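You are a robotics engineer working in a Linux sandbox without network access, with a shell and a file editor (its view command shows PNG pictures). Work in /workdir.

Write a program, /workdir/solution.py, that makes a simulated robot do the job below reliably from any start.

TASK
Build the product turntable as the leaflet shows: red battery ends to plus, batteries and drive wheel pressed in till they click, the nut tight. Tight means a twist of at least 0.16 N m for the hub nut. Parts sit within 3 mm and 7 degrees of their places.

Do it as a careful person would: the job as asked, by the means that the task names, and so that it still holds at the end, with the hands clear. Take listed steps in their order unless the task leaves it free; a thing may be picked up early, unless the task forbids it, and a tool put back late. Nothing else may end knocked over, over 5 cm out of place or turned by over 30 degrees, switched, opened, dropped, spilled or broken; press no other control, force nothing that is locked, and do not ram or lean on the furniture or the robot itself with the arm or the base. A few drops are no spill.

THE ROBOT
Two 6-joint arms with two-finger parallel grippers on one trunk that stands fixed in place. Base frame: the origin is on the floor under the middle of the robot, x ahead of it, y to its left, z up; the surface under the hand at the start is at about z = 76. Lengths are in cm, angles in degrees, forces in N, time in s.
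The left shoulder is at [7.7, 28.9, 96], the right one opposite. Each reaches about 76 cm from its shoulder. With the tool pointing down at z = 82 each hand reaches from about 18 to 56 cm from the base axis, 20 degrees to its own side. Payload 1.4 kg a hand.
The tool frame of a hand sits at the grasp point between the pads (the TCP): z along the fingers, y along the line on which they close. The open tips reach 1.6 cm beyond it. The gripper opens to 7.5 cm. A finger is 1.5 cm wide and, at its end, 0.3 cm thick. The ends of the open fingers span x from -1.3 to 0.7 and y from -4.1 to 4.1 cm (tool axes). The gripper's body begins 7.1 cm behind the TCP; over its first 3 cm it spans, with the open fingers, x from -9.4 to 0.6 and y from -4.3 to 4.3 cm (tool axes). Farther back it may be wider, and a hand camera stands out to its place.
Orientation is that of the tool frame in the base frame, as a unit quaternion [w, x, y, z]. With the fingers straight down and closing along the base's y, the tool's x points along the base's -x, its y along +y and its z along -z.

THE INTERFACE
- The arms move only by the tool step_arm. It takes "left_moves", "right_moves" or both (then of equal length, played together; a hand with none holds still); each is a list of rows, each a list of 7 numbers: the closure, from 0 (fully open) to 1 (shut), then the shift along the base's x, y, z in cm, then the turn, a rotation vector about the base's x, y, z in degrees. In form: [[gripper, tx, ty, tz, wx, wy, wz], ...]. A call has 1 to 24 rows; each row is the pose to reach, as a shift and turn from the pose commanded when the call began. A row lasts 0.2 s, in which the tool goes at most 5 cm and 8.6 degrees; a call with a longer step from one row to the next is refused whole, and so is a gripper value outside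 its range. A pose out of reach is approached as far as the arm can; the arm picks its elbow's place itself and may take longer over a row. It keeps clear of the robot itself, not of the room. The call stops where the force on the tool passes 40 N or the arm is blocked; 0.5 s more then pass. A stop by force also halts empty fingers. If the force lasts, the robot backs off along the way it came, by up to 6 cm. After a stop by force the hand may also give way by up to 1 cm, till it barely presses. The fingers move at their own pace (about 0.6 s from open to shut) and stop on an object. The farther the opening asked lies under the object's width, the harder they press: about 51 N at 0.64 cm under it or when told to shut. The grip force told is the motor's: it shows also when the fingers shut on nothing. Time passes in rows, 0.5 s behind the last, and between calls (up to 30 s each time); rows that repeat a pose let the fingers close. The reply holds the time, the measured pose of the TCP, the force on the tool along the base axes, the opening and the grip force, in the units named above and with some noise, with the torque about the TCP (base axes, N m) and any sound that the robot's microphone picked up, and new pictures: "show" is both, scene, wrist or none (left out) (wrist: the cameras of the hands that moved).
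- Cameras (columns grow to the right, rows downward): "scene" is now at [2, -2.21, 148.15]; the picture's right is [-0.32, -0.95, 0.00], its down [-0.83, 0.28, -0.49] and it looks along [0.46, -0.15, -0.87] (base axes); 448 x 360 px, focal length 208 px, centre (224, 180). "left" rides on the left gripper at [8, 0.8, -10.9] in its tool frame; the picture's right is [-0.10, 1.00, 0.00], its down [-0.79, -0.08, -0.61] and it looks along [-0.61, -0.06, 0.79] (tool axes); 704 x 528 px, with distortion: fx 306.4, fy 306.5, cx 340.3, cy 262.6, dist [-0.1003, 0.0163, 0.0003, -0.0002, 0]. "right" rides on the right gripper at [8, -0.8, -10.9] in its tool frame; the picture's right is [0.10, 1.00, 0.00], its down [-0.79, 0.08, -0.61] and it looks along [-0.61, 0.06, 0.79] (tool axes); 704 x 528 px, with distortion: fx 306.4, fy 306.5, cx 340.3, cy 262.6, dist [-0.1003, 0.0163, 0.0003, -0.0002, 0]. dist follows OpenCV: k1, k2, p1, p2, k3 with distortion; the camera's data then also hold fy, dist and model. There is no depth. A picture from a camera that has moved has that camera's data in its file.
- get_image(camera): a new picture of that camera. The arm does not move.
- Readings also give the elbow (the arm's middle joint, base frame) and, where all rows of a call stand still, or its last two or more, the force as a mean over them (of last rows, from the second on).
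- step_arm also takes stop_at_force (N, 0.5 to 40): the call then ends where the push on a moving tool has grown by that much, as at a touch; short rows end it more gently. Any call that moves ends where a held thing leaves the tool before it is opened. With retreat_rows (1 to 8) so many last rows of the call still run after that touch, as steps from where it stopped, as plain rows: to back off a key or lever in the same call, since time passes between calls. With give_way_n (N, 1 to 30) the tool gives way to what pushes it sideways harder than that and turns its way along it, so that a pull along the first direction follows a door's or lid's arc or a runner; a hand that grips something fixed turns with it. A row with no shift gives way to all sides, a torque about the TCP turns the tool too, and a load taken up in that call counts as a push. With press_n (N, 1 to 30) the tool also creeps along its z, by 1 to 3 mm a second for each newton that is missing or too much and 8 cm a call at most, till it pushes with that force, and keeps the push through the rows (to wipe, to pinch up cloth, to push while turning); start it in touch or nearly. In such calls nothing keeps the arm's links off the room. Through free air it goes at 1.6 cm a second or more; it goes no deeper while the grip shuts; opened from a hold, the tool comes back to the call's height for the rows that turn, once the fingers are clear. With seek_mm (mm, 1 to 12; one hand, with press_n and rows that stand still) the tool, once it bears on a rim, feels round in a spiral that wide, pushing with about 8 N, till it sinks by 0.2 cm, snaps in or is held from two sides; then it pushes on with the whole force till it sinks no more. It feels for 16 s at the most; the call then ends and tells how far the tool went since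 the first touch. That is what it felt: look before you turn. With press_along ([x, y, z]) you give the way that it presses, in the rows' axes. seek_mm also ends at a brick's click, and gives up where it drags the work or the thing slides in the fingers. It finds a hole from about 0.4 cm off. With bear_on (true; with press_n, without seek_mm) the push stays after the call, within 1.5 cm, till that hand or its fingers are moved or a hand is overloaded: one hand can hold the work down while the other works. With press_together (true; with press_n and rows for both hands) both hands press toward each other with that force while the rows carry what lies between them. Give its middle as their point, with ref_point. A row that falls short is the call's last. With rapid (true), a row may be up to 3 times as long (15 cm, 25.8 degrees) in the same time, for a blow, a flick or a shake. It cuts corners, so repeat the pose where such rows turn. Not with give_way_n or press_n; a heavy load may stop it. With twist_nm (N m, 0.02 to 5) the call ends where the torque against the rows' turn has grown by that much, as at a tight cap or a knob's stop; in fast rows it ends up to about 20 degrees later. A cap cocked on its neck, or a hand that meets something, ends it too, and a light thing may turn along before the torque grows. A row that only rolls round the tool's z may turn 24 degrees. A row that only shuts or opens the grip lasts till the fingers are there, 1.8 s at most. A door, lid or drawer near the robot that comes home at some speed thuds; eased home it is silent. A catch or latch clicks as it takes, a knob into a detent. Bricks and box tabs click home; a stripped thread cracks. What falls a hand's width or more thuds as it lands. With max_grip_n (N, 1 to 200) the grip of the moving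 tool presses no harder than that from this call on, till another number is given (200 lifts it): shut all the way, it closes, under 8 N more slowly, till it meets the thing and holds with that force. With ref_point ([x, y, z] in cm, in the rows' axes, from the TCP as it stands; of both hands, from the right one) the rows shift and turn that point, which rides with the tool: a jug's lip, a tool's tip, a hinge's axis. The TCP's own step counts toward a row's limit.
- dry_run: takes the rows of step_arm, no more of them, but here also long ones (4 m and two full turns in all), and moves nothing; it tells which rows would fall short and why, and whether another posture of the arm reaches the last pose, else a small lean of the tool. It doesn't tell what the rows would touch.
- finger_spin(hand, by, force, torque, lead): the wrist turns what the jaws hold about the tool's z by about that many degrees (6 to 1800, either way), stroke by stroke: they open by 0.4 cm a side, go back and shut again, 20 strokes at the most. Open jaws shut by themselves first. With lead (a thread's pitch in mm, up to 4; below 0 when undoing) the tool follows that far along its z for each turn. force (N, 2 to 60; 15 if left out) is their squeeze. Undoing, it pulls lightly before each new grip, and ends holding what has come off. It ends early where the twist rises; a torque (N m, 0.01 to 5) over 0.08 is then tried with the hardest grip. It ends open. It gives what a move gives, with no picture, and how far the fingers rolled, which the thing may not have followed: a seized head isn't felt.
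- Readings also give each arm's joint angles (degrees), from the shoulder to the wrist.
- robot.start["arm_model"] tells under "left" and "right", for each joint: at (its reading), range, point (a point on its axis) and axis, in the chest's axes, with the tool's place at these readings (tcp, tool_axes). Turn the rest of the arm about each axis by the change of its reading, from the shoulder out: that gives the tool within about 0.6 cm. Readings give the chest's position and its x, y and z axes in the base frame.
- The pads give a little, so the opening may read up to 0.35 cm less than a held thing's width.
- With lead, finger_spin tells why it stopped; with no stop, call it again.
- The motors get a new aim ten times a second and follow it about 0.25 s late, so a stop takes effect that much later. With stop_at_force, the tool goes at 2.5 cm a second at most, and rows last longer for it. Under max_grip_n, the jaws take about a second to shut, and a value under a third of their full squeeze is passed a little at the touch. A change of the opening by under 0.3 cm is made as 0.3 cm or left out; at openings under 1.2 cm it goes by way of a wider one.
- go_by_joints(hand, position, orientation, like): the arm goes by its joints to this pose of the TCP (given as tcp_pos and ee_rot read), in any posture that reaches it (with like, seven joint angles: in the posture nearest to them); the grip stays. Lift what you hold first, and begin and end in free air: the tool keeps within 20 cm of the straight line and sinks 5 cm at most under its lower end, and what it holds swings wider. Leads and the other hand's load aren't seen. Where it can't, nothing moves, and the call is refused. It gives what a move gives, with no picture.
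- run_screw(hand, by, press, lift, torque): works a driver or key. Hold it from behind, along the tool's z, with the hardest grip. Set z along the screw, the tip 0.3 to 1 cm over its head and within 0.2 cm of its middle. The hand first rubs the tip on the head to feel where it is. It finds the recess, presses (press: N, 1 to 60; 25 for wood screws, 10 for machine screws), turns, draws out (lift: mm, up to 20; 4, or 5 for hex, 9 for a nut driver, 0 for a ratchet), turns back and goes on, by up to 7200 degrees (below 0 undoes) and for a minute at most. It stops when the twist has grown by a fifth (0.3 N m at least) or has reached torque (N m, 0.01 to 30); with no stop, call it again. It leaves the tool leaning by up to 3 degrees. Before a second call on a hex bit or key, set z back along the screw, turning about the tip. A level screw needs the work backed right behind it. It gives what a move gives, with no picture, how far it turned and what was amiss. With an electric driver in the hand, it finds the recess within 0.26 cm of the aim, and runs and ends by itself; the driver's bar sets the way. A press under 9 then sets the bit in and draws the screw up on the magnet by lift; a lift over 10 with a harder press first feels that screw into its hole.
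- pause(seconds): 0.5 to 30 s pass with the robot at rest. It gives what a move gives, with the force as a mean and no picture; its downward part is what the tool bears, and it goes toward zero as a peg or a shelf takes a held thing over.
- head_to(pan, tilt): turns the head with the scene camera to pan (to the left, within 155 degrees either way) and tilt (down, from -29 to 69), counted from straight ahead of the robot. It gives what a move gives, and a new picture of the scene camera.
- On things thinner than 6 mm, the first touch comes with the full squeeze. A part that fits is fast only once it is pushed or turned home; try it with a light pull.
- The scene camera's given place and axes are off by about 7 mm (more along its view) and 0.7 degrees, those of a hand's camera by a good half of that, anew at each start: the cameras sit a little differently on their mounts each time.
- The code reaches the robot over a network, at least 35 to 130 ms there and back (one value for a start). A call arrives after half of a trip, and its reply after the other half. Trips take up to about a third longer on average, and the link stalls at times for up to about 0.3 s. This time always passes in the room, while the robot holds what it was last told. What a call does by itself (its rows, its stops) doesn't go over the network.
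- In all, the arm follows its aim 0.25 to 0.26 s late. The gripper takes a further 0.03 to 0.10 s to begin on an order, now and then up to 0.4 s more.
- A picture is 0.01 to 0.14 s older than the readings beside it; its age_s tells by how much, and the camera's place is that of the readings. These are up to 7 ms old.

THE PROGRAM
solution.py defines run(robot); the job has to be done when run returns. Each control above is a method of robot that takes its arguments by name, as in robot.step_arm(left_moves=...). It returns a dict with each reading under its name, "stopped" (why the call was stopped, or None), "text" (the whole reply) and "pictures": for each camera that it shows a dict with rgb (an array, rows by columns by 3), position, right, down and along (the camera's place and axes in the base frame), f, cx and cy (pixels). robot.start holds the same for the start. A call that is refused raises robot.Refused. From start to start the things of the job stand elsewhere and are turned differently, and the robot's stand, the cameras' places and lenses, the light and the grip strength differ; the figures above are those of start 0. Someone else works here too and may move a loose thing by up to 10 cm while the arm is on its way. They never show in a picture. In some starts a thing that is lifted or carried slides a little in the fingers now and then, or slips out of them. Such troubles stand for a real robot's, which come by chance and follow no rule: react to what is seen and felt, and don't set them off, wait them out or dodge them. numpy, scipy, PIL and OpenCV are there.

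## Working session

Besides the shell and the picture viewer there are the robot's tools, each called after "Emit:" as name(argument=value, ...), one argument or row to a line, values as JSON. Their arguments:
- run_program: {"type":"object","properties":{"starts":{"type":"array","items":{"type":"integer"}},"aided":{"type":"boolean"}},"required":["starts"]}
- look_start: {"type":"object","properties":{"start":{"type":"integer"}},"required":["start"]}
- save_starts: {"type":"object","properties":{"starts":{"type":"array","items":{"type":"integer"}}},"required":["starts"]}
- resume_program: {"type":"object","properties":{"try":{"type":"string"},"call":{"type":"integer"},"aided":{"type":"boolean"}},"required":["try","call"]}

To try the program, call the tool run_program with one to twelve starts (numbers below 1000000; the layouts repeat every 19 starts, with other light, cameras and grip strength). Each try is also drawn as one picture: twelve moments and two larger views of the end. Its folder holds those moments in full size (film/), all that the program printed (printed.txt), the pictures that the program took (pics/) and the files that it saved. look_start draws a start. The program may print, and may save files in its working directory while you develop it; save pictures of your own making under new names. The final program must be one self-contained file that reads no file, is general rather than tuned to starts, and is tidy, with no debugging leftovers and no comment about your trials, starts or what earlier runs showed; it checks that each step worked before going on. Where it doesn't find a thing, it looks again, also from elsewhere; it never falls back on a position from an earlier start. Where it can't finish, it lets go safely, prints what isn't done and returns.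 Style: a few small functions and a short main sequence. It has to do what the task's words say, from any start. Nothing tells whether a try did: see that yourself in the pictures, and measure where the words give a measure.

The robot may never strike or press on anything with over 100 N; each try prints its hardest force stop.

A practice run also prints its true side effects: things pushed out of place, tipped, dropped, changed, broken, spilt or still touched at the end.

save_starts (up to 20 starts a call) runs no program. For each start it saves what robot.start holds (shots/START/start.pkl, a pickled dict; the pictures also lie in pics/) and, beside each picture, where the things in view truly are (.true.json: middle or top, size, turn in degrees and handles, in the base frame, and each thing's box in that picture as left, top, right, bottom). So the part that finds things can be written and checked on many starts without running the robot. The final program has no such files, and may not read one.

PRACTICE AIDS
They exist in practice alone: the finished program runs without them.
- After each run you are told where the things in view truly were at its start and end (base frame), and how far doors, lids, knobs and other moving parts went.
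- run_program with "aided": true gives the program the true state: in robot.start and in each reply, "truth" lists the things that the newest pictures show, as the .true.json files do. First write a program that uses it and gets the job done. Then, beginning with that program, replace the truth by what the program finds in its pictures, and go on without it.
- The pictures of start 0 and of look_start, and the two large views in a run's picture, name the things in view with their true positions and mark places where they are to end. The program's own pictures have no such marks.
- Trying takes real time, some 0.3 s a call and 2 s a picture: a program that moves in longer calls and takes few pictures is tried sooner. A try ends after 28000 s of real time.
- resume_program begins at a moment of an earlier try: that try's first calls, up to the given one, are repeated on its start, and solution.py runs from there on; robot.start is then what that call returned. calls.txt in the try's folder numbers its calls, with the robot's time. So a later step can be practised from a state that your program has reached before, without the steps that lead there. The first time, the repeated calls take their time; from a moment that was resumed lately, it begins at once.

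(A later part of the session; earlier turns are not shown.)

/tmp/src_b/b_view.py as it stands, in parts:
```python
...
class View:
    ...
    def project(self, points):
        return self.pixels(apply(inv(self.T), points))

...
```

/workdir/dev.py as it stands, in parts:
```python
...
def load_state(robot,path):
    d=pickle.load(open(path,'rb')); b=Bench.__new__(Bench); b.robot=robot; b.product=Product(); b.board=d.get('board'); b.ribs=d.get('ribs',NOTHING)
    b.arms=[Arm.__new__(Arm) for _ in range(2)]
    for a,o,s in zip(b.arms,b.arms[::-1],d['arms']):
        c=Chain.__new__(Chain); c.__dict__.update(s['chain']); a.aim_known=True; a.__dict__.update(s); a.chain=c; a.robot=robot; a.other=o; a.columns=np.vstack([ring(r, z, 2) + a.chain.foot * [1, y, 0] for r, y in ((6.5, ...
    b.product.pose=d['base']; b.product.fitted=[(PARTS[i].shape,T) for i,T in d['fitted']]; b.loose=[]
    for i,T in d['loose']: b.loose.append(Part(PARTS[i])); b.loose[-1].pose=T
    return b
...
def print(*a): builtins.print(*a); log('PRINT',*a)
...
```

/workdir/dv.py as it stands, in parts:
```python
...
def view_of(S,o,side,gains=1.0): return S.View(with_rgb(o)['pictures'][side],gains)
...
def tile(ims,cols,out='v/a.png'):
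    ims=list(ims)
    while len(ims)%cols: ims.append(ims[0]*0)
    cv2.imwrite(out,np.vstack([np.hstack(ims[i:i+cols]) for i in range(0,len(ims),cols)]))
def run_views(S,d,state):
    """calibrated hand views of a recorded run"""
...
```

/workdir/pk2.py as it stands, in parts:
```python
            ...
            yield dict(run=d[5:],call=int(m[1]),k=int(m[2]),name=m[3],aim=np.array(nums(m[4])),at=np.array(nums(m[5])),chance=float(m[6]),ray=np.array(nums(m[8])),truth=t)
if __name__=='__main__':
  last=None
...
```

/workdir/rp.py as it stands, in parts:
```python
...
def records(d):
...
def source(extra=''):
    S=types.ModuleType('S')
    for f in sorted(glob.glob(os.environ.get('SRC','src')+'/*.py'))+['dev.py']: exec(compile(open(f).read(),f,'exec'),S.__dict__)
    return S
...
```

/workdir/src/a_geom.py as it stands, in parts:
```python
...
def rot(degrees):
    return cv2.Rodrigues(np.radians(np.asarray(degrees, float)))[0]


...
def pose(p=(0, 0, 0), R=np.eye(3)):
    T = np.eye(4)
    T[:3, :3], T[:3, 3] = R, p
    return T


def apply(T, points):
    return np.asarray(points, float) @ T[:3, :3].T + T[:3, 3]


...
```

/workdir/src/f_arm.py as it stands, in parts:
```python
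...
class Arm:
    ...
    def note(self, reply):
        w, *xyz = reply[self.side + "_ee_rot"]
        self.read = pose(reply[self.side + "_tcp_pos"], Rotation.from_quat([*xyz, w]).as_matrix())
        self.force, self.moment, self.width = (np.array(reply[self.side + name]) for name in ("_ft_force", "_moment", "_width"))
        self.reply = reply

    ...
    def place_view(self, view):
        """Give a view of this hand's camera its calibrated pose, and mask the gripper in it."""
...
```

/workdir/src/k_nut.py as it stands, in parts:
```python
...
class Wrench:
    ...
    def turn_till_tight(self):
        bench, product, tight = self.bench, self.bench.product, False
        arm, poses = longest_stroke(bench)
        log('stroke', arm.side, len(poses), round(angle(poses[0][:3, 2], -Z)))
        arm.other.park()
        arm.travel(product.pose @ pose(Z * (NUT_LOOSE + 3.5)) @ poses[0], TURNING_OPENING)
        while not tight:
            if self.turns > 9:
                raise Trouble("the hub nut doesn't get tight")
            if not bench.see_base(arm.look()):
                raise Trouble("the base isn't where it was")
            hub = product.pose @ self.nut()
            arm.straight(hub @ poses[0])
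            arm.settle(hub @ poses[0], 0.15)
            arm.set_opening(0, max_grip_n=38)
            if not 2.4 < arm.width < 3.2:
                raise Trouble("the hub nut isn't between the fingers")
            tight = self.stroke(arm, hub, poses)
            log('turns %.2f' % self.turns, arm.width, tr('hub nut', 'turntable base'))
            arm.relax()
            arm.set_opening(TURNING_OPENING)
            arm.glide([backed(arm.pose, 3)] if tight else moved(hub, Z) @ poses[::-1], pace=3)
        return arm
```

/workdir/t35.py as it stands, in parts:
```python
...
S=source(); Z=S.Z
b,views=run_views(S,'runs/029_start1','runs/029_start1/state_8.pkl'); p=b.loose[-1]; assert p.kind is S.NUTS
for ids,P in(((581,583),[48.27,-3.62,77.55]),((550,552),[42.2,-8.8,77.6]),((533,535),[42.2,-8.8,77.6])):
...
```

```bash
cd /workdir && cat src/d_models.py src/b_view.py; cat in1.py
```

```text
# ---------------------------------------------------------------- the parts

# For each kind of face: how its edges stand out (None: they don't), and the tint that it passes by a threshold.
FACES = {"white": (WHITE, -YELLOW, -0.17), "steel": (ANY, -YELLOW, -0.19),
         "red": (RED, RED, 0.36), "yellow": (YELLOW, YELLOW, 0.46), "gold": (GOLD, YELLOW, 0.42), "teal": (TEAL, -RED, 0.06),
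         "brass": (-RED, -RED, -0.55), "dot": (-YELLOW, ANY, -1), "hole": (DARK, ANY, -1), "hollow": (TEAL + DARK, ANY, -1), "bore": (ANY, ANY, -1),
         "plain": (ANY, ANY, -1), "unseen": (None, ANY, -1)}


class Shape:
    """A solid of revolution about z. Its profile runs from the bottom to the top as (radius, height, the face that follows)."""

    def __init__(self, key_face, *profile):
        self.key_face = key_face
        self.profile = np.array([p[:2] for p in profile], float)
        self.faces = [p[2] for p in profile[:-1]]
        self.shiny = "steel" in self.faces
        self.ways = unit(np.diff(self.profile, axis=0))
        self.radius, self.bottom, self.top = self.profile[:, 0].max(), self.profile[0, 1], self.profile[-1, 1]
        self.solids = [drum(a[0] - 0.03, a[1], b[1]) for a, b in zip(self.profile, self.profile[1:]) if a[0] == b[0]]
        self.points = np.vstack([ring(r, z, 0.9) for r, z in self.profile if r > 0])

    def among(self, solids):
        """The same shape, partly hidden by these solids."""
        shape = copy(self)
        shape.solids = self.solids + solids
        return shape

    def resting_height(self, axis):
        """How far the shape's lowest point lies under its middle when its z points this way."""
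        return (self.profile @ [norm(axis[:2]), -axis[2]]).max()

    def edges(self, eye):
        found = [e for i in range(len(self.faces)) for e in self._outline(i, eye)]
        found = np.vstack(found + [e for i in range(1, len(self.faces)) for e in self._circle(i, eye)])
        return found[~occluded(found[:, :3], eye, self.solids)]

    def _normals(self, i, points):
        return unit(points * [1, 1, 0]) * self.ways[i, 1] - Z * self.ways[i, 0]

    def _facing(self, i, points, eye):
        return dot(self._normals(i, points), unit(eye - points))

    def _circle(self, i, eye):
        points = ring(*self.profile[i], 0.2)
        out = unit(points * [1, 1, 0])
        back, on = (out * r + Z * z for r, z in (-self.ways[i - 1], self.ways[i]))
        before, after = self._facing(i - 1, points, eye), self._facing(i, points, eye)
        below, above = (FACES[face][0] for face in self.faces[i - 1:i + 1])
        cases = [((before > 0) & (after <= 0), back, below), ((after > 0) & (before <= 0), on, above)]
        if self.faces[i - 1] != self.faces[i] and below is not None and above is not None:
            cases.append(((before > 0.15) & (after > 0.15), on, (above - below) / max(1, norm(above - below))))
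        return [edge(points, np.cross(Z, out), way, colour)[seen] for seen, way, colour in cases if colour is not None]

    def _outline(self, i, eye):
        (r0, z0), (r1, z1), (dr, dz), colour = self.profile[i], self.profile[i + 1], self.ways[i], FACES[self.faces[i]][0]
        cosine = (r0 + dr * (eye[2] - z0) / max(dz, 1e-6)) / max(norm(eye[:2]), 1e-6)
        if colour is None or z1 - z0 < 0.25 or abs(cosine) > 0.98:
            return []
        sides = [heading(np.degrees(np.arctan2(eye[1], eye[0]) + s * np.arccos(cosine))) for s in (1, -1)]
        return [line_edge(out * r0 + Z * z0, out * r1 + Z * z1, Z * dr - out * dz, colour, 0.16) for out in sides]

    def likeness(self, view, T, key_samples=0):
        """From 0 to 1: how well the picture's colours suit the shape at T, and how much of it and of its key face shows.
        Steel is grey only where it mirrors what is above it."""
        eye, passed, shown = apply(inv(T), view.T[:3, 3]), {}, []
        for i, face in enumerate(self.faces):
            a, b = self.profile[i:i + 2]
            if norm(b - a) > 0.3:
                points = np.vstack([ring(*(a + (b - a) * share), 0.3) for share in (0.3, 0.7)])
                facing = self._facing(i, points, eye)
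                grey = (2 * facing[:, None] * self._normals(i, points) - unit(eye - points)) @ T[2, :3] > 0.15
                uv = view.project(apply(T, points[(facing > 0.25) & (grey | (face != "steel")) & ~occluded(points, eye, self.solids)]))
                shown += list(view.shows(uv))
                colours, (_, tint, least) = view.sample(uv[view.shows(uv)]), FACES[face]
                faded = least * np.clip((colours.mean(1) / 70) ** 2, 0.4, 1)
                passed.setdefault(face, []).extend(np.log(colours + 15) @ tint > np.minimum(least, faded))
        shares = [np.mean(p) / 0.75 for p in passed.values() if len(p) > 5]
        return min(shares + [1, (len(passed[self.key_face]) + 1) / (key_samples + 1)]) * min(1, np.sum(shown) / (0.75 * len(shown) + 1))


BATTERY = Shape("red", (0, -2.5, "plain"), (0.5, -2.5, "white"), (0.7, -2.48, "white"), (0.7, 1.0, "red"), (0.7, 2.38, "red"),
                (0.5, 2.4, "unseen"), (0, 2.4))
MOTOR = Shape("gold", (0, -1.05, "steel"), (1.25, -1.05, "steel"), (1.25, 0.2, "gold"), (1.25, 0.93, "steel"), (1.22, 1.05, "steel"),
              (0.19, 1.05, "plain"), (0.19, 2.1, "plain"), (0, 2.25))
WHEEL = Shape("red", (0, -0.55, "brass"), (0.65, -0.55, "red"), (1.08, -0.55, "red"), (1.35, -0.28, "red"), (1.35, 0.28, "red"),
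              (1.08, 0.55, "red"), (0.65, 0.55, "brass"), (0, 0.55))
ROLLER = Shape("yellow", (0, -0.9, "dot"), (0.3, -0.9, "yellow"), (0.88, -0.9, "yellow"), (1, -0.78, "yellow"), (1, 0.78, "yellow"),
               (0.88, 0.9, "yellow"), (0.3, 0.9, "dot"), (0, 0.9))
PLATTER = Shape("white", (0, -1.45, "unseen"), (4.6, -1.45, "unseen"), (4.6, -0.43, "unseen"), (8.5, -0.43, "white"), (8.5, -0.03, "white"),
                (2.2, -0.03, "plain"), (2.2, 1.45, "plain"), (1.2, 1.45, "unseen"), (0.8, 1.45, "white"), (0.63, 1.45, "hole"), (0, 1.45))
NUT = Shape("steel", (0, -0.75, "bore"), (0.45, -0.75, "steel"), (0.9, -0.75, "plain"), (0.9, -0.25, "steel"), (1.46, -0.25, "plain"),
            (1.46, 0.6, "steel"), (1.32, 0.75, "steel"), (0.43, 0.75, "bore"), (0, 0.75))
PLINTH = Shape("teal", (0, -2.15, "hollow"), (2.26, -2.15, "teal"), (2.7, -2.15, "teal"), (2.7, 2.08, "teal"), (2.63, 2.15, "teal"), (0, 2.15))

BAYS = [pose([-1.2, y, 0]) for y in (2.71, -2.71)]
POCKETS = [pose(heading(turn) * 6.01, rot(Z * turn)) for turn in (61.9, 180, -61.9)]
MOTOR_RING = X * 5.98


class Product:
    """The turntable's base with the parts fitted to it so far. Its x points the way of the batteries' plus ends."""

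    def __init__(self):
        self.pose, self.fitted = None, []
        self.solids = [drum(0.6, 0, 6.3), drum(0.42, 0, 7.7), drum(1.6, 0, 1.65, pose(MOTOR_RING))]
        edges = [circle_edge(Z * 2, 8.5, DARK, 0.36), circle_edge(Z * 2, 8.11, DARK, 0.36), circle_edge(Z * 7.9, 0.3, ANY),
                 circle_edge(MOTOR_RING + Z * 1.69, 1.27, DARK), circle_edge(MOTOR_RING + Z * 1.69, 1.6, LIGHT)]
        self.outer_rim = len(edges[0])
        blocks = [(T, 2.59, 2.92, -0.61, 0.61, 2.41) for T in BAYS]
        blocks += [(T, 1.49, 2.11, *y, 1.96) for T in BAYS for y in ((0.75, 1.06), (-1.06, -0.75))]
        blocks += [block for T in POCKETS for block in ((T, -1.32, 1.32, 1.11, 1.37, 3.52), (T, 1.05, 1.32, -1.11, 1.11, 2.93))]
        for T, *sizes, top in blocks:
            for side in (T, T @ turned(Z * 180)):
                self.solids.append(box(*sizes, 0, top, side))
                edges.append(placed(side, rectangle_edge(*sizes, top, LIGHT)))
        for T in BAYS:
            edges += [placed(T, rectangle_edge(-2.3, 0.72, -0.56, 0.56, 1.25, WHITE)), placed(T, rectangle_edge(0.72, 2.3, -0.51, 0.51, 1.25, RED))]
        self.solids += [box(-1.32, 1.32, -1.37, 1.37, 0, 2.5, T) for T in POCKETS]
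        self.bare_edges = np.vstack(edges)
        self.bare_points = np.vstack([self.bare_edges[::2, :3]] + [ring(0.6, z, 1) for z in np.arange(2, 8.5, 0.98)])

    def edges(self, eye):
        found, solids = self.bare_edges, self.solids + [s for shape, T in self.fitted for s in solids_at(T, shape.solids)]
        near_rim = (np.arange(len(found)) < self.outer_rim) & (((eye - found[:, :3]) * found[:, 6:9]).sum(1) < 0)
        found = np.vstack([found[~near_rim]] + [placed(T, shape.edges(apply(inv(T), eye))) for shape, T in self.fitted if shape is PLATTER])
        return found[~occluded(found[:, :3], eye, solids)]

    def covered(self):
        return any(shape is PLATTER for shape, _ in self.fitted)

    def points(self):
        return apply(self.pose, np.vstack([self.bare_points] + [apply(T, shape.points) for shape, T in self.fitted]))


# ---------------------------------------------------------------- pictures and edge fitting

# A colour is the RGB direction in which a face stands out from what lies around it.
LIGHT, DARK, ANY = np.full(3, 0.33), np.full(3, -0.33), np.zeros(3)
WHITE, RED, YELLOW, GOLD, TEAL = np.array([[-0.1, 0.3, 0.6], [0.7, -0.6, -0.1], [0.3, 0.4, -0.7], [0.5, 0.15, -0.7], [-0.7, 0.2, 0.5]])


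class View:
    """One picture with its lens and the camera's pose T."""

    def __init__(self, picture, gains=1.0):
        self.rgb = picture["rgb"]
        self.smooth = cv2.GaussianBlur((self.rgb * gains).astype(np.float32), (0, 0), 0.6)
        axes = np.array([picture["right"], picture["down"], picture["along"]]).T
        self.T = pose(picture["position"], Rotation.from_matrix(axes).as_matrix())
        self.f = np.array([picture["f"], picture.get("fy", picture["f"])])
        self.centre = np.array([picture["cx"], picture["cy"]])
        self.k = picture.get("dist", (0.0, 0.0))
        self.hidden = np.zeros(self.rgb.shape[:2], np.uint8)

    def _bulge(self, xy):
        r2 = np.minimum((xy ** 2).sum(-1, keepdims=True), 4.0)
        return 1 + self.k[0] * r2 + self.k[1] * r2 ** 2

    def pixels(self, in_camera):
        xy = in_camera[..., :2] / np.maximum(in_camera[..., 2:], 0.2)
        return xy * self._bulge(xy) * self.f + self.centre

    def project(self, points):
        return self.pixels(apply(inv(self.T), points))

    def rays(self, uv):
        xy = bent = (np.asarray(uv, float) - self.centre) / self.f
        for _ in range(8):
            xy = bent / self._bulge(xy)
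        return unit(np.concatenate([xy, np.ones_like(xy[..., :1])], -1)) @ self.T[:3, :3].T

    def at_height(self, uv, z):
        ray, eye = self.rays(uv), self.T[:3, 3]
        return eye + ray * (z - eye[2]) / np.minimum(ray[..., 2:], -1e-3)

    def shows(self, uv, border=4):
        height, width = self.hidden.shape
        u, v = np.clip(np.rint(np.moveaxis(uv, -1, 0)), -1, 9999).astype(int)
        inside = (u >= border) & (u < width - border) & (v >= border) & (v < height - border)
        return inside & (self.hidden[v.clip(0, height - 1), u.clip(0, width - 1)] == 0)

    def sample(self, uv, image=None):
        image = self.smooth if image is None else image
        flat = np.asarray(uv, np.float32).reshape(-1, 2)
        grid = np.resize(flat, (len(flat) // 512 + 1, 512, 2))
        values = cv2.remap(image, grid, None, cv2.INTER_LINEAR, borderMode=cv2.BORDER_REPLICATE)
        return values.reshape(-1, *image.shape[2:])[:len(flat)].reshape(*np.shape(uv)[:-1], *image.shape[2:])

    def hide(self, points, margin=3):
        hull = cv2.convexHull(np.rint(self.project(points).clip(-3000, 3000)).astype(np.int32))
        cv2.fillConvexPoly(self.hidden, hull, 1)
        cv2.polylines(self.hidden, [hull], True, 1, 2 * margin + 1)


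def edge(points, tangent, inward, contrast):
    """Edge samples as rows of: point, tangent, way into the face, the face's colour against its outside."""
    return np.hstack(np.broadcast_arrays(np.atleast_2d(points), tangent, inward, contrast)).astype(float)


def line_edge(a, b, inward, contrast, step=0.2):
    a, b = np.asarray(a, float), np.asarray(b, float)
    count = max(1, round(norm(b - a) / step) - 1)
    return edge(np.linspace(a, b, count + 2)[1:-1], unit(b - a), inward, contrast)


def circle_edge(centre, radius, contrast, step=0.25):
    turn = np.linspace(0, 2 * np.pi, max(12, int(2 * np.pi * radius / step)), endpoint=False)
    out = np.c_[np.cos(turn), np.sin(turn), 0 * turn]
    return edge(centre + radius * out, np.cross(Z, out), -out, contrast)


def rectangle_edge(x0, x1, y0, y1, z, contrast):
    return np.vstack([line_edge([x0, y0, z], [x1, y0, z], Y, contrast), line_edge([x0, y1, z], [x1, y1, z], -Y, contrast),
                      line_edge([x0, y0, z], [x0, y1, z], X, contrast), line_edge([x1, y0, z], [x1, y1, z], -X, contrast)])


def placed(T, edges):
    R = T[:3, :3].T
    return np.hstack([apply(T, edges[:, :3]), edges[:, 3:6] @ R, edges[:, 6:9] @ R, edges[:, 9:]])


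def box(x0, x1, y0, y1, z0, z1, T=np.eye(4)):
    """A solid as (pose of its middle, half sizes, whether it is round about its z)."""
    low, high = np.array([x0, y0, z0]), np.array([x1, y1, z1])
    return T @ pose((low + high) / 2), abs(high - low) / 2, False


def drum(radius, z0, z1, T=np.eye(4)):
    return T @ pose(Z * (z0 + z1) / 2), np.array([radius, radius, (z1 - z0) / 2]), True


def solids_at(T, solids):
    return [(T @ S, half, is_round) for S, half, is_round in solids]


def occluded(points, eye, solids):
    """Which points the solids hide from the eye."""
    result = np.zeros(len(points), bool)
    for T, half, is_round in solids:
        start = (points - T[:3, 3]) @ T[:3, :3]
        way = unit((eye - points) @ T[:3, :3]) + 1e-9
        ends = np.sort([(-half - start) / way, (half - start) / way], axis=0)
        near, far = ends[0].max(1), ends[1].min(1)
        if is_round:
            a, b = (way[:, :2] ** 2).sum(1), (way * start)[:, :2].sum(1)
            root = np.sqrt(np.maximum(b * b - a * ((start[:, :2] ** 2).sum(1) - half[0] ** 2), 0))
            near, far = np.maximum(near, (-b - root) / a), np.minimum(far, (-b + root) / a)
        result |= far > np.maximum(near, 0) + 0.1
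    return result


def in_picture(view, T, edges):
    """Pixels of the edge samples, their inward normals, and which of them can be seen."""
    edges = placed(inv(view.T) @ T, edges)
    uv = view.pixels(edges[:, :3])
    tangent = unit(view.pixels(edges[:, :3] + 0.01 * edges[:, 3:6]) - uv)
    normal = tangent[:, ::-1] * [1, -1]
    normal *= np.sign(((view.pixels(edges[:, :3] + 0.01 * edges[:, 6:9]) - uv) * normal).sum(1))[:, None]
    return uv, normal, view.shows(uv) & (edges[:, 2] > 2)


def edge_response(view, uv, normal, contrast, offsets):
    """How strongly each sample's edge shows at each offset along its normal."""
    spots = uv[:, None] + np.r_[offsets[0] - 1, offsets[0] - 0.5, offsets, offsets[-1] + 0.5, offsets[-1] + 1][:, None] * normal[:, None]
    side = (normal[:, ::-1] * [1, -1])[:, None]
    profile = sum(view.sample(spots + k * side) for k in (-1.2, 0, 1.2)) / 3
    rise = profile[:, 4:] - profile[:, :-4]
    return np.where(contrast.any(1)[:, None], (rise * contrast[:, None]).sum(2), norm(rise, axis=2) / 1.73)


def match_edges(view, T, edges, reach):
    """For the samples that show: their points, the pixels found, the normals and a weight."""
    uv, normal, seen = in_picture(view, T, edges)
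    uv, normal, edges = uv[seen], normal[seen], edges[seen]
    offsets = np.arange(-reach, reach + 0.25, 0.5)
    response = edge_response(view, uv, normal, edges[:, 9:], offsets)
    before, here, after = response[:, :-2], response[:, 1:-1], response[:, 2:]
    peaks = np.where((here >= before) & (here > after) & (here > 3), here, 0)
    pick = np.arange(len(uv)), (np.sqrt(peaks) * np.exp(-0.5 * (offsets[1:-1] / reach) ** 2)).argmax(1)
    curve = np.minimum(before[pick] - 2 * here[pick] + after[pick], -1e-6)
    shift = offsets[1:-1][pick[1]] + np.clip(0.25 * (before[pick] - after[pick]) / curve, -0.5, 0.5)
    return edges[:, :3], uv + shift[:, None] * normal, normal, peaks[pick] / (peaks[pick] + 10)


def fit_pose(views, model, T, slack, reaches=(6, 4, 3, 2, 2), prior=None):
    """Fit a model's edges to the pictures. slack: how far each part of the pose may leave the prior.
    Returns the pose and the share of the visible edge samples that lie on a clear edge of the picture."""
    prior, slack = T if prior is None else prior, np.asarray(slack, float)
    for reach in reaches:
        found = [(v, *match_edges(v, T, model(apply(inv(T), v.T[:3, 3])), reach)) for v in views]
        weight = np.concatenate([f[4] for f in found])
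        if len(weight) < 8:
            return T, 0.0

        def misfit(T):
            return np.concatenate([((v.project(apply(T, p)) - uv) * n).sum(1) for v, p, uv, n, _ in found])

        for _ in range(3):
            error = misfit(T)
            J = np.array([misfit(nudged(T, s)) - error for s in np.eye(6) * 0.01]).T / 0.01
            w = weight / (1 + (error / (0.25 * reach)) ** 2)
            step = np.linalg.solve(J.T * w @ J + np.diag(slack ** -2), gap(T, prior) / slack ** 2 - J.T @ (w * error))
            T = nudged(T, step)
    return T, float(np.mean(np.exp(-(misfit(T) / 1.1) ** 4) * np.minimum(weight / 0.55, 1) ** 2))


def best_shift(view, T, edges, reach):
    """The shift of the whole outline in the picture that lays it best on the picture's edges, and its score."""
    uv, normal, seen = in_picture(view, T, edges)
    keep = np.flatnonzero(seen)[::max(1, seen.sum() // 250)]
    if len(keep) < 8:
        return np.zeros(2), 0.0
    steps = np.arange(-reach, reach + 1, 2.0)
    shifts = np.stack(np.meshgrid(steps, steps), -1).reshape(-1, 1, 2)
    rise = view.sample(uv[keep] + shifts + 1.5 * normal[keep]) - view.sample(uv[keep] + shifts - 1.5 * normal[keep])
    contrast = edges[keep, 9:]
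    response = np.where(contrast.any(1), (rise * contrast).sum(2), norm(rise, axis=2) / 1.73)
    score = (np.tanh(response / 25) * view.shows(uv[keep] + shifts)).mean(1)
    return shifts[score.argmax(), 0], score.max()


def slid(view, T, shift):
    """T turned about the camera so that it appears shifted by so many pixels."""
    eye, uv = view.T[:3, 3], view.project(T[:3, 3])
    return pose(eye, swing(view.rays(uv), view.rays(uv + shift))) @ pose(-eye) @ T
"""in1.py kind runglob... : redo the inspections of a kind with the current source and compare the axis with the truth"""
from dv import *
import re
S=source(); Z=S.Z; LAST=[]; S.log=lambda *a:LAST.append(a)
name=sys.argv[1]; kind=next(k for k in S.PARTS if k.name==name); ims=[]
def views_at(d,calls):
    rec=records(d); b=S.load_state(None,d+'/state_0.pkl'); out={}
    for i,(k,a,o) in enumerate(rec):
        if 'left_tcp_pos' in o:
            last=o
        if i in calls and k=='get_image':
            for arm in b.arms: arm.note(last)
            arm=b.arms[a['camera']=='right']; v=view_of(S,o,arm.side,arm.gains)
            v.q,v.width,v.arm=arm.q,arm.width,arm; arm.place_view(v); v.i=i; v.truth=o.get('truth',[]); out[i]=v
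    return out
lo,hi=map(int,os.environ.get('CALLS','0,99999').split(','))
for d in sorted(sum((glob.glob(f'runs/{g}') for g in sys.argv[2:]),[])):
    if not os.path.exists(d+'/state_0.pkl'): continue
    groups=[]; cur=[]
    for l in open(d+'/log.txt'):
        m=re.match(r'\[(\d+)\] (inspect|fused) (.*)',l)
        if not m: continue
        if m[2]=='inspect': cur.append((int(m[1]),m[3].startswith(name)))
        else:
            p=re.match(r'\[([^\]]*)\] \[([^\]]*)\] ([\d.]+)',m[3])
            if cur and cur[0][1] and p and lo<=cur[0][0]<=hi: groups.append(([c for c,_ in cur],np.array(p[1].split(),float),np.array(p[2].split(),float),p[3]))
            cur=[]
    V=views_at(d,{c for g in groups[:int(os.environ.get('N',9))] for c in g[0]})
    for calls,target,axis,q0 in groups[:int(os.environ.get('N',9))]:
        views=[V[c] for c in calls]; seen=[]; level=target[2]-kind.shape.resting_height(axis)
        tt=[t for v in views for t in v.truth if t['name']==name and S.norm(np.array(t['centre'])[:2]-target[:2])<4]
        for v in views:
            found=[s for s in S.sightings(v,kind,target,5+kind.shape.radius,level,8) if S.off_ray(s,target)<2.5]
            seen+=sorted(found,key=lambda s:S.off_ray(s,target)/5-s.quality)[:1]
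        T,q=S.fused(seen,views,kind.shape) if seen else (None,0)
        tilt=None if T is None else round(float(S.angle(T[:3,2],Z)))
        tt=tt[0]['tilt'] if tt else None
        print(d[5:],calls,'true',tt,'was %.0f'%S.angle(axis,Z),q0,'now',tilt,'%.2f'%q,'z %.2f>%.2f'%(target[2],0 if T is None else T[2,3]),[(round(float(S.angle(s.T[:3,2],Z))),round(s.quality,2)) for s in seen],'***' if tt is not None and (tilt is None or abs(tilt-tt)>8) else '',LAST[-1][1] if os.environ.get("R") and LAST else "",flush=True)
        if os.environ.get('DRAW'):
            for s in seen: ims.append(draw(S,s.view,s.T,kind.shape.edges(S.apply(S.inv(s.T),s.view.T[:3,3])),sc=float(os.environ['DRAW']),half=165/float(os.environ['DRAW'])))
if ims: tile(ims[:16],min(4,len(ims)))
```

```bash
cd /workdir && cat > t79.py <<'E'
from dv import *
import sys
S=source(); ims=[]
for run in sys.argv[1:]:
    d='runs/'+run; b,views=run_views(S,d,d+'/state_8.pkl'); keep=[]
    for v in views:
        t=[t for t in v.truth if t['name']=='hub nut']
        if t and t[0]['tilt']>20 and t[0].get('box'):
            x0,y0,x1,y1=t[0]['box']
            if x1-x0>38: keep.append((v,t[0]))
    print(run,len(keep))
    for v,t in keep[:27]:
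        x0,y0,x1,y1=t['box']; c=np.array([(x0+x1)/2,(y0+y1)/2]); sc=2; half=48
        M=np.array([[sc,0,-(c[0]-half)*sc],[0,sc,-(c[1]-half)*sc]],float)
        im=cv2.warpAffine(v.rgb[...,::-1].copy(),M,(2*half*sc,)*2,flags=cv2.INTER_CUBIC)
        cv2.putText(im,f"{v.i} t{t['tilt']}",(2,14),0,.5,(0,255,255)); ims.append(im)
tile(ims,8)
E
python3 t79.py 053_start188 053_start177
```

```text
053_start188 0
053_start177 0Traceback (most recent call last):
  File "/workdir/t79.py", line 17, in <module>
    tile(ims,8)
    ~~~~^^^^^^^
  File "/workdir/dv.py", line 15, in tile
    cv2.imwrite(out,np.vstack([np.hstack(ims[i:i+cols]) for i in range(0,len(ims),cols)]))
                    ~~~~~~~~~^^^^^^^^^^^^^^^^^^^^^^^^^^^^^^^^^^^^^^^^^^^^^^^^^^^^^^^^^^^^
    return _nx.concatenate(arrs, 0, dtype=dtype, casting=casting)
           ~~~~~~~~~~~~~~~^^^^^^^^^^^^^^^^^^^^^^^^^^^^^^^^^^^^^^^
ValueError: need at least one array to concatenate
```

View /workdir/v/a.png

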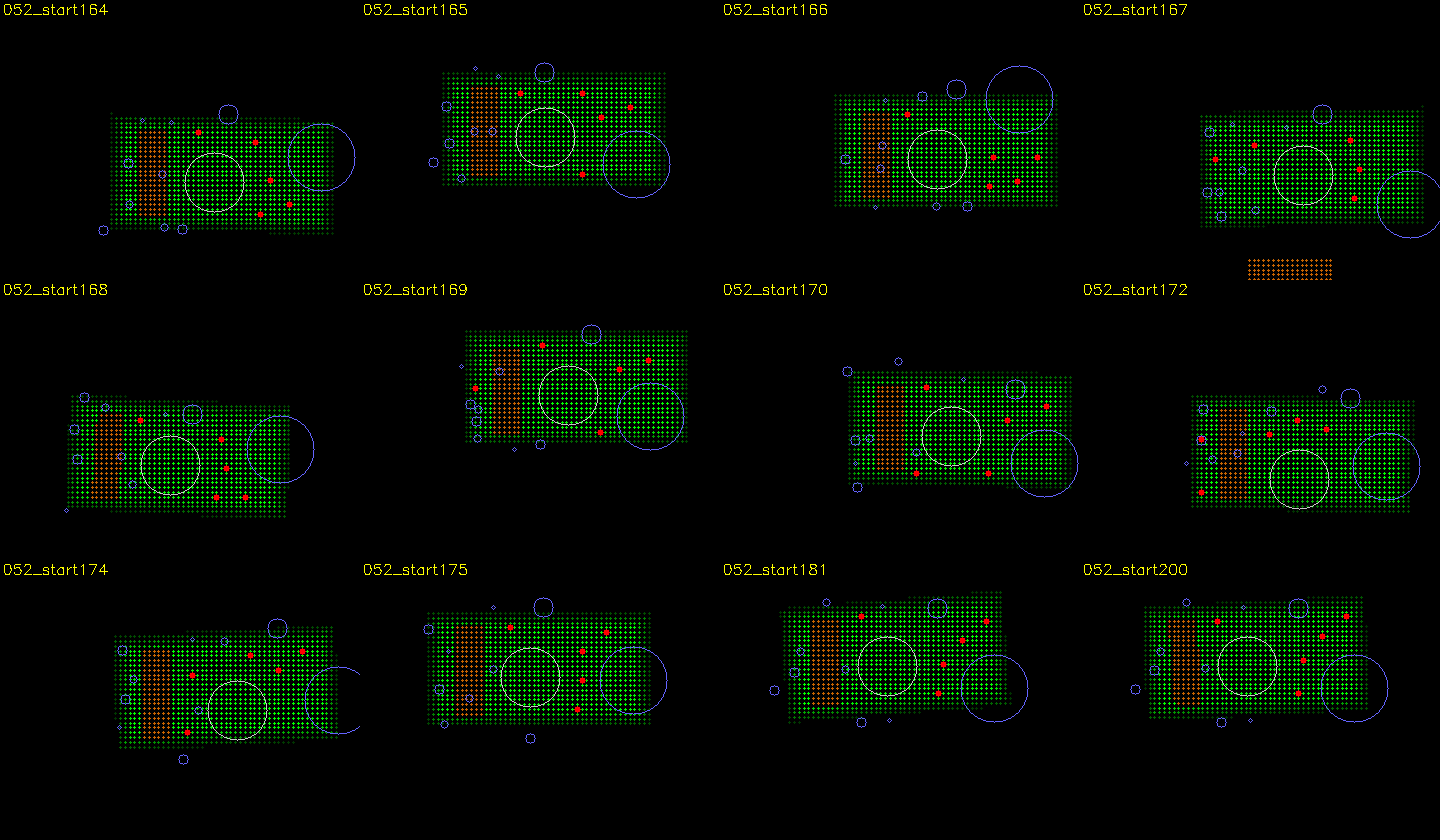

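```bash
cd /workdir && cat > nutset.py <<'E'
from dv import *
def nut_views(S,run,state='8',least=20,far=24):
    d='runs/'+run; rec=records(d); b=S.load_state(None,f'{d}/state_{state}.pkl'); out=[]; first=None
    for i,(k,a,o) in enumerate(rec):
        if 'left_tcp_pos' in o: last=o
        for t in o.get('truth') or []:
            if t['name']=='turntable base' and i<380: B=t
        t=[t for t in o.get('truth') or [] if t['name']=='hub nut']
        if k=='get_image' and a['camera']!='scene' and t and t[0]['tilt']>least:
            for arm in b.arms: arm.note(last)
            arm=b.arms[a['camera']=='right']
            A=b.product.pose@S.inv(S.pose([*B['centre'][:2],76.8],S.rot(S.Z*B['yaw']))); c=S.apply(A,t[0]['centre'])
            if S.norm((arm.pose@arm.mount)[:3,3]-c)>far: continue
            v=view_of(S,o,arm.side,arm.gains); v.q,v.width,v.arm=arm.q,arm.width,arm; arm.place_view(v); v.i=i; v.t=t[0]; v.c=c; v.run=run; out.append(v)
    return b,out
def crop(v,sc=2,half=48):
    c=v.project(v.c); M=np.array([[sc,0,-(c[0]-half)*sc],[0,sc,-(c[1]-half)*sc]],float)
    im=cv2.warpAffine(v.rgb[...,::-1].copy(),M,(2*half*sc,)*2,flags=cv2.INTER_CUBIC)
    cv2.putText(im,f"{v.i} t{v.t['tilt']}",(2,14),0,.5,(0,255,255)); return im
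if __name__=='__main__':
    S=source(); ims=[]
    for run in sys.argv[1:]:
        b,V=nut_views(S,run); print(run,[(v.i,v.t['tilt']) for v in V])
        ims+=[crop(v,3,40) for v in V if v.t['tilt']<170 or v.i<470][:18]
    tile(ims,6)
E
python3 nutset.py 053_start188 053_start177
```

```text
053_start188 [(421, 35), (428, 39), (429, 39), (431, 39), (445, 43), (456, 90), (457, 90), (459, 90), (461, 90), (462, 90), (464, 90), (466, 90), (468, 90), (470, 90), (474, 90), (476, 90), (490, 180), (492, 180), (494, 180), (501, 180), (503, 180), (506, 180), (510, 180), (518, 177), (531, 90), (533, 90), (535, 90), (537, 90), (551, 90), (553, 90), (561, 90), (563, 90), (589, 90), (612, 90), (650, 90), (676, 90), (714, 90), (737, 90), (740, 90), (777, 90), (793, 90), (801, 90), (817, 90), (825, 90), (833, 90), (837, 90), (841, 90), (843, 90)]
053_start177 [(448, 180), (451, 180), (453, 180), (461, 180), (463, 180), (465, 180), (467, 180), (484, 180), (486, 180), (488, 180), (490, 180), (508, 180), (510, 180), (512, 180), (514, 180), (526, 180), (528, 180), (531, 180), (533, 180), (544, 180), (546, 180), (549, 180), (551, 180), (625, 180), (627, 180), (629, 180), (631, 180), (642, 180), (657, 90), (659, 90), (663, 90), (665, 90), (677, 90), (679, 90), (687, 90), (689, 90), (691, 90), (700, 90), (702, 90), (704, 90), (706, 90)]
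```

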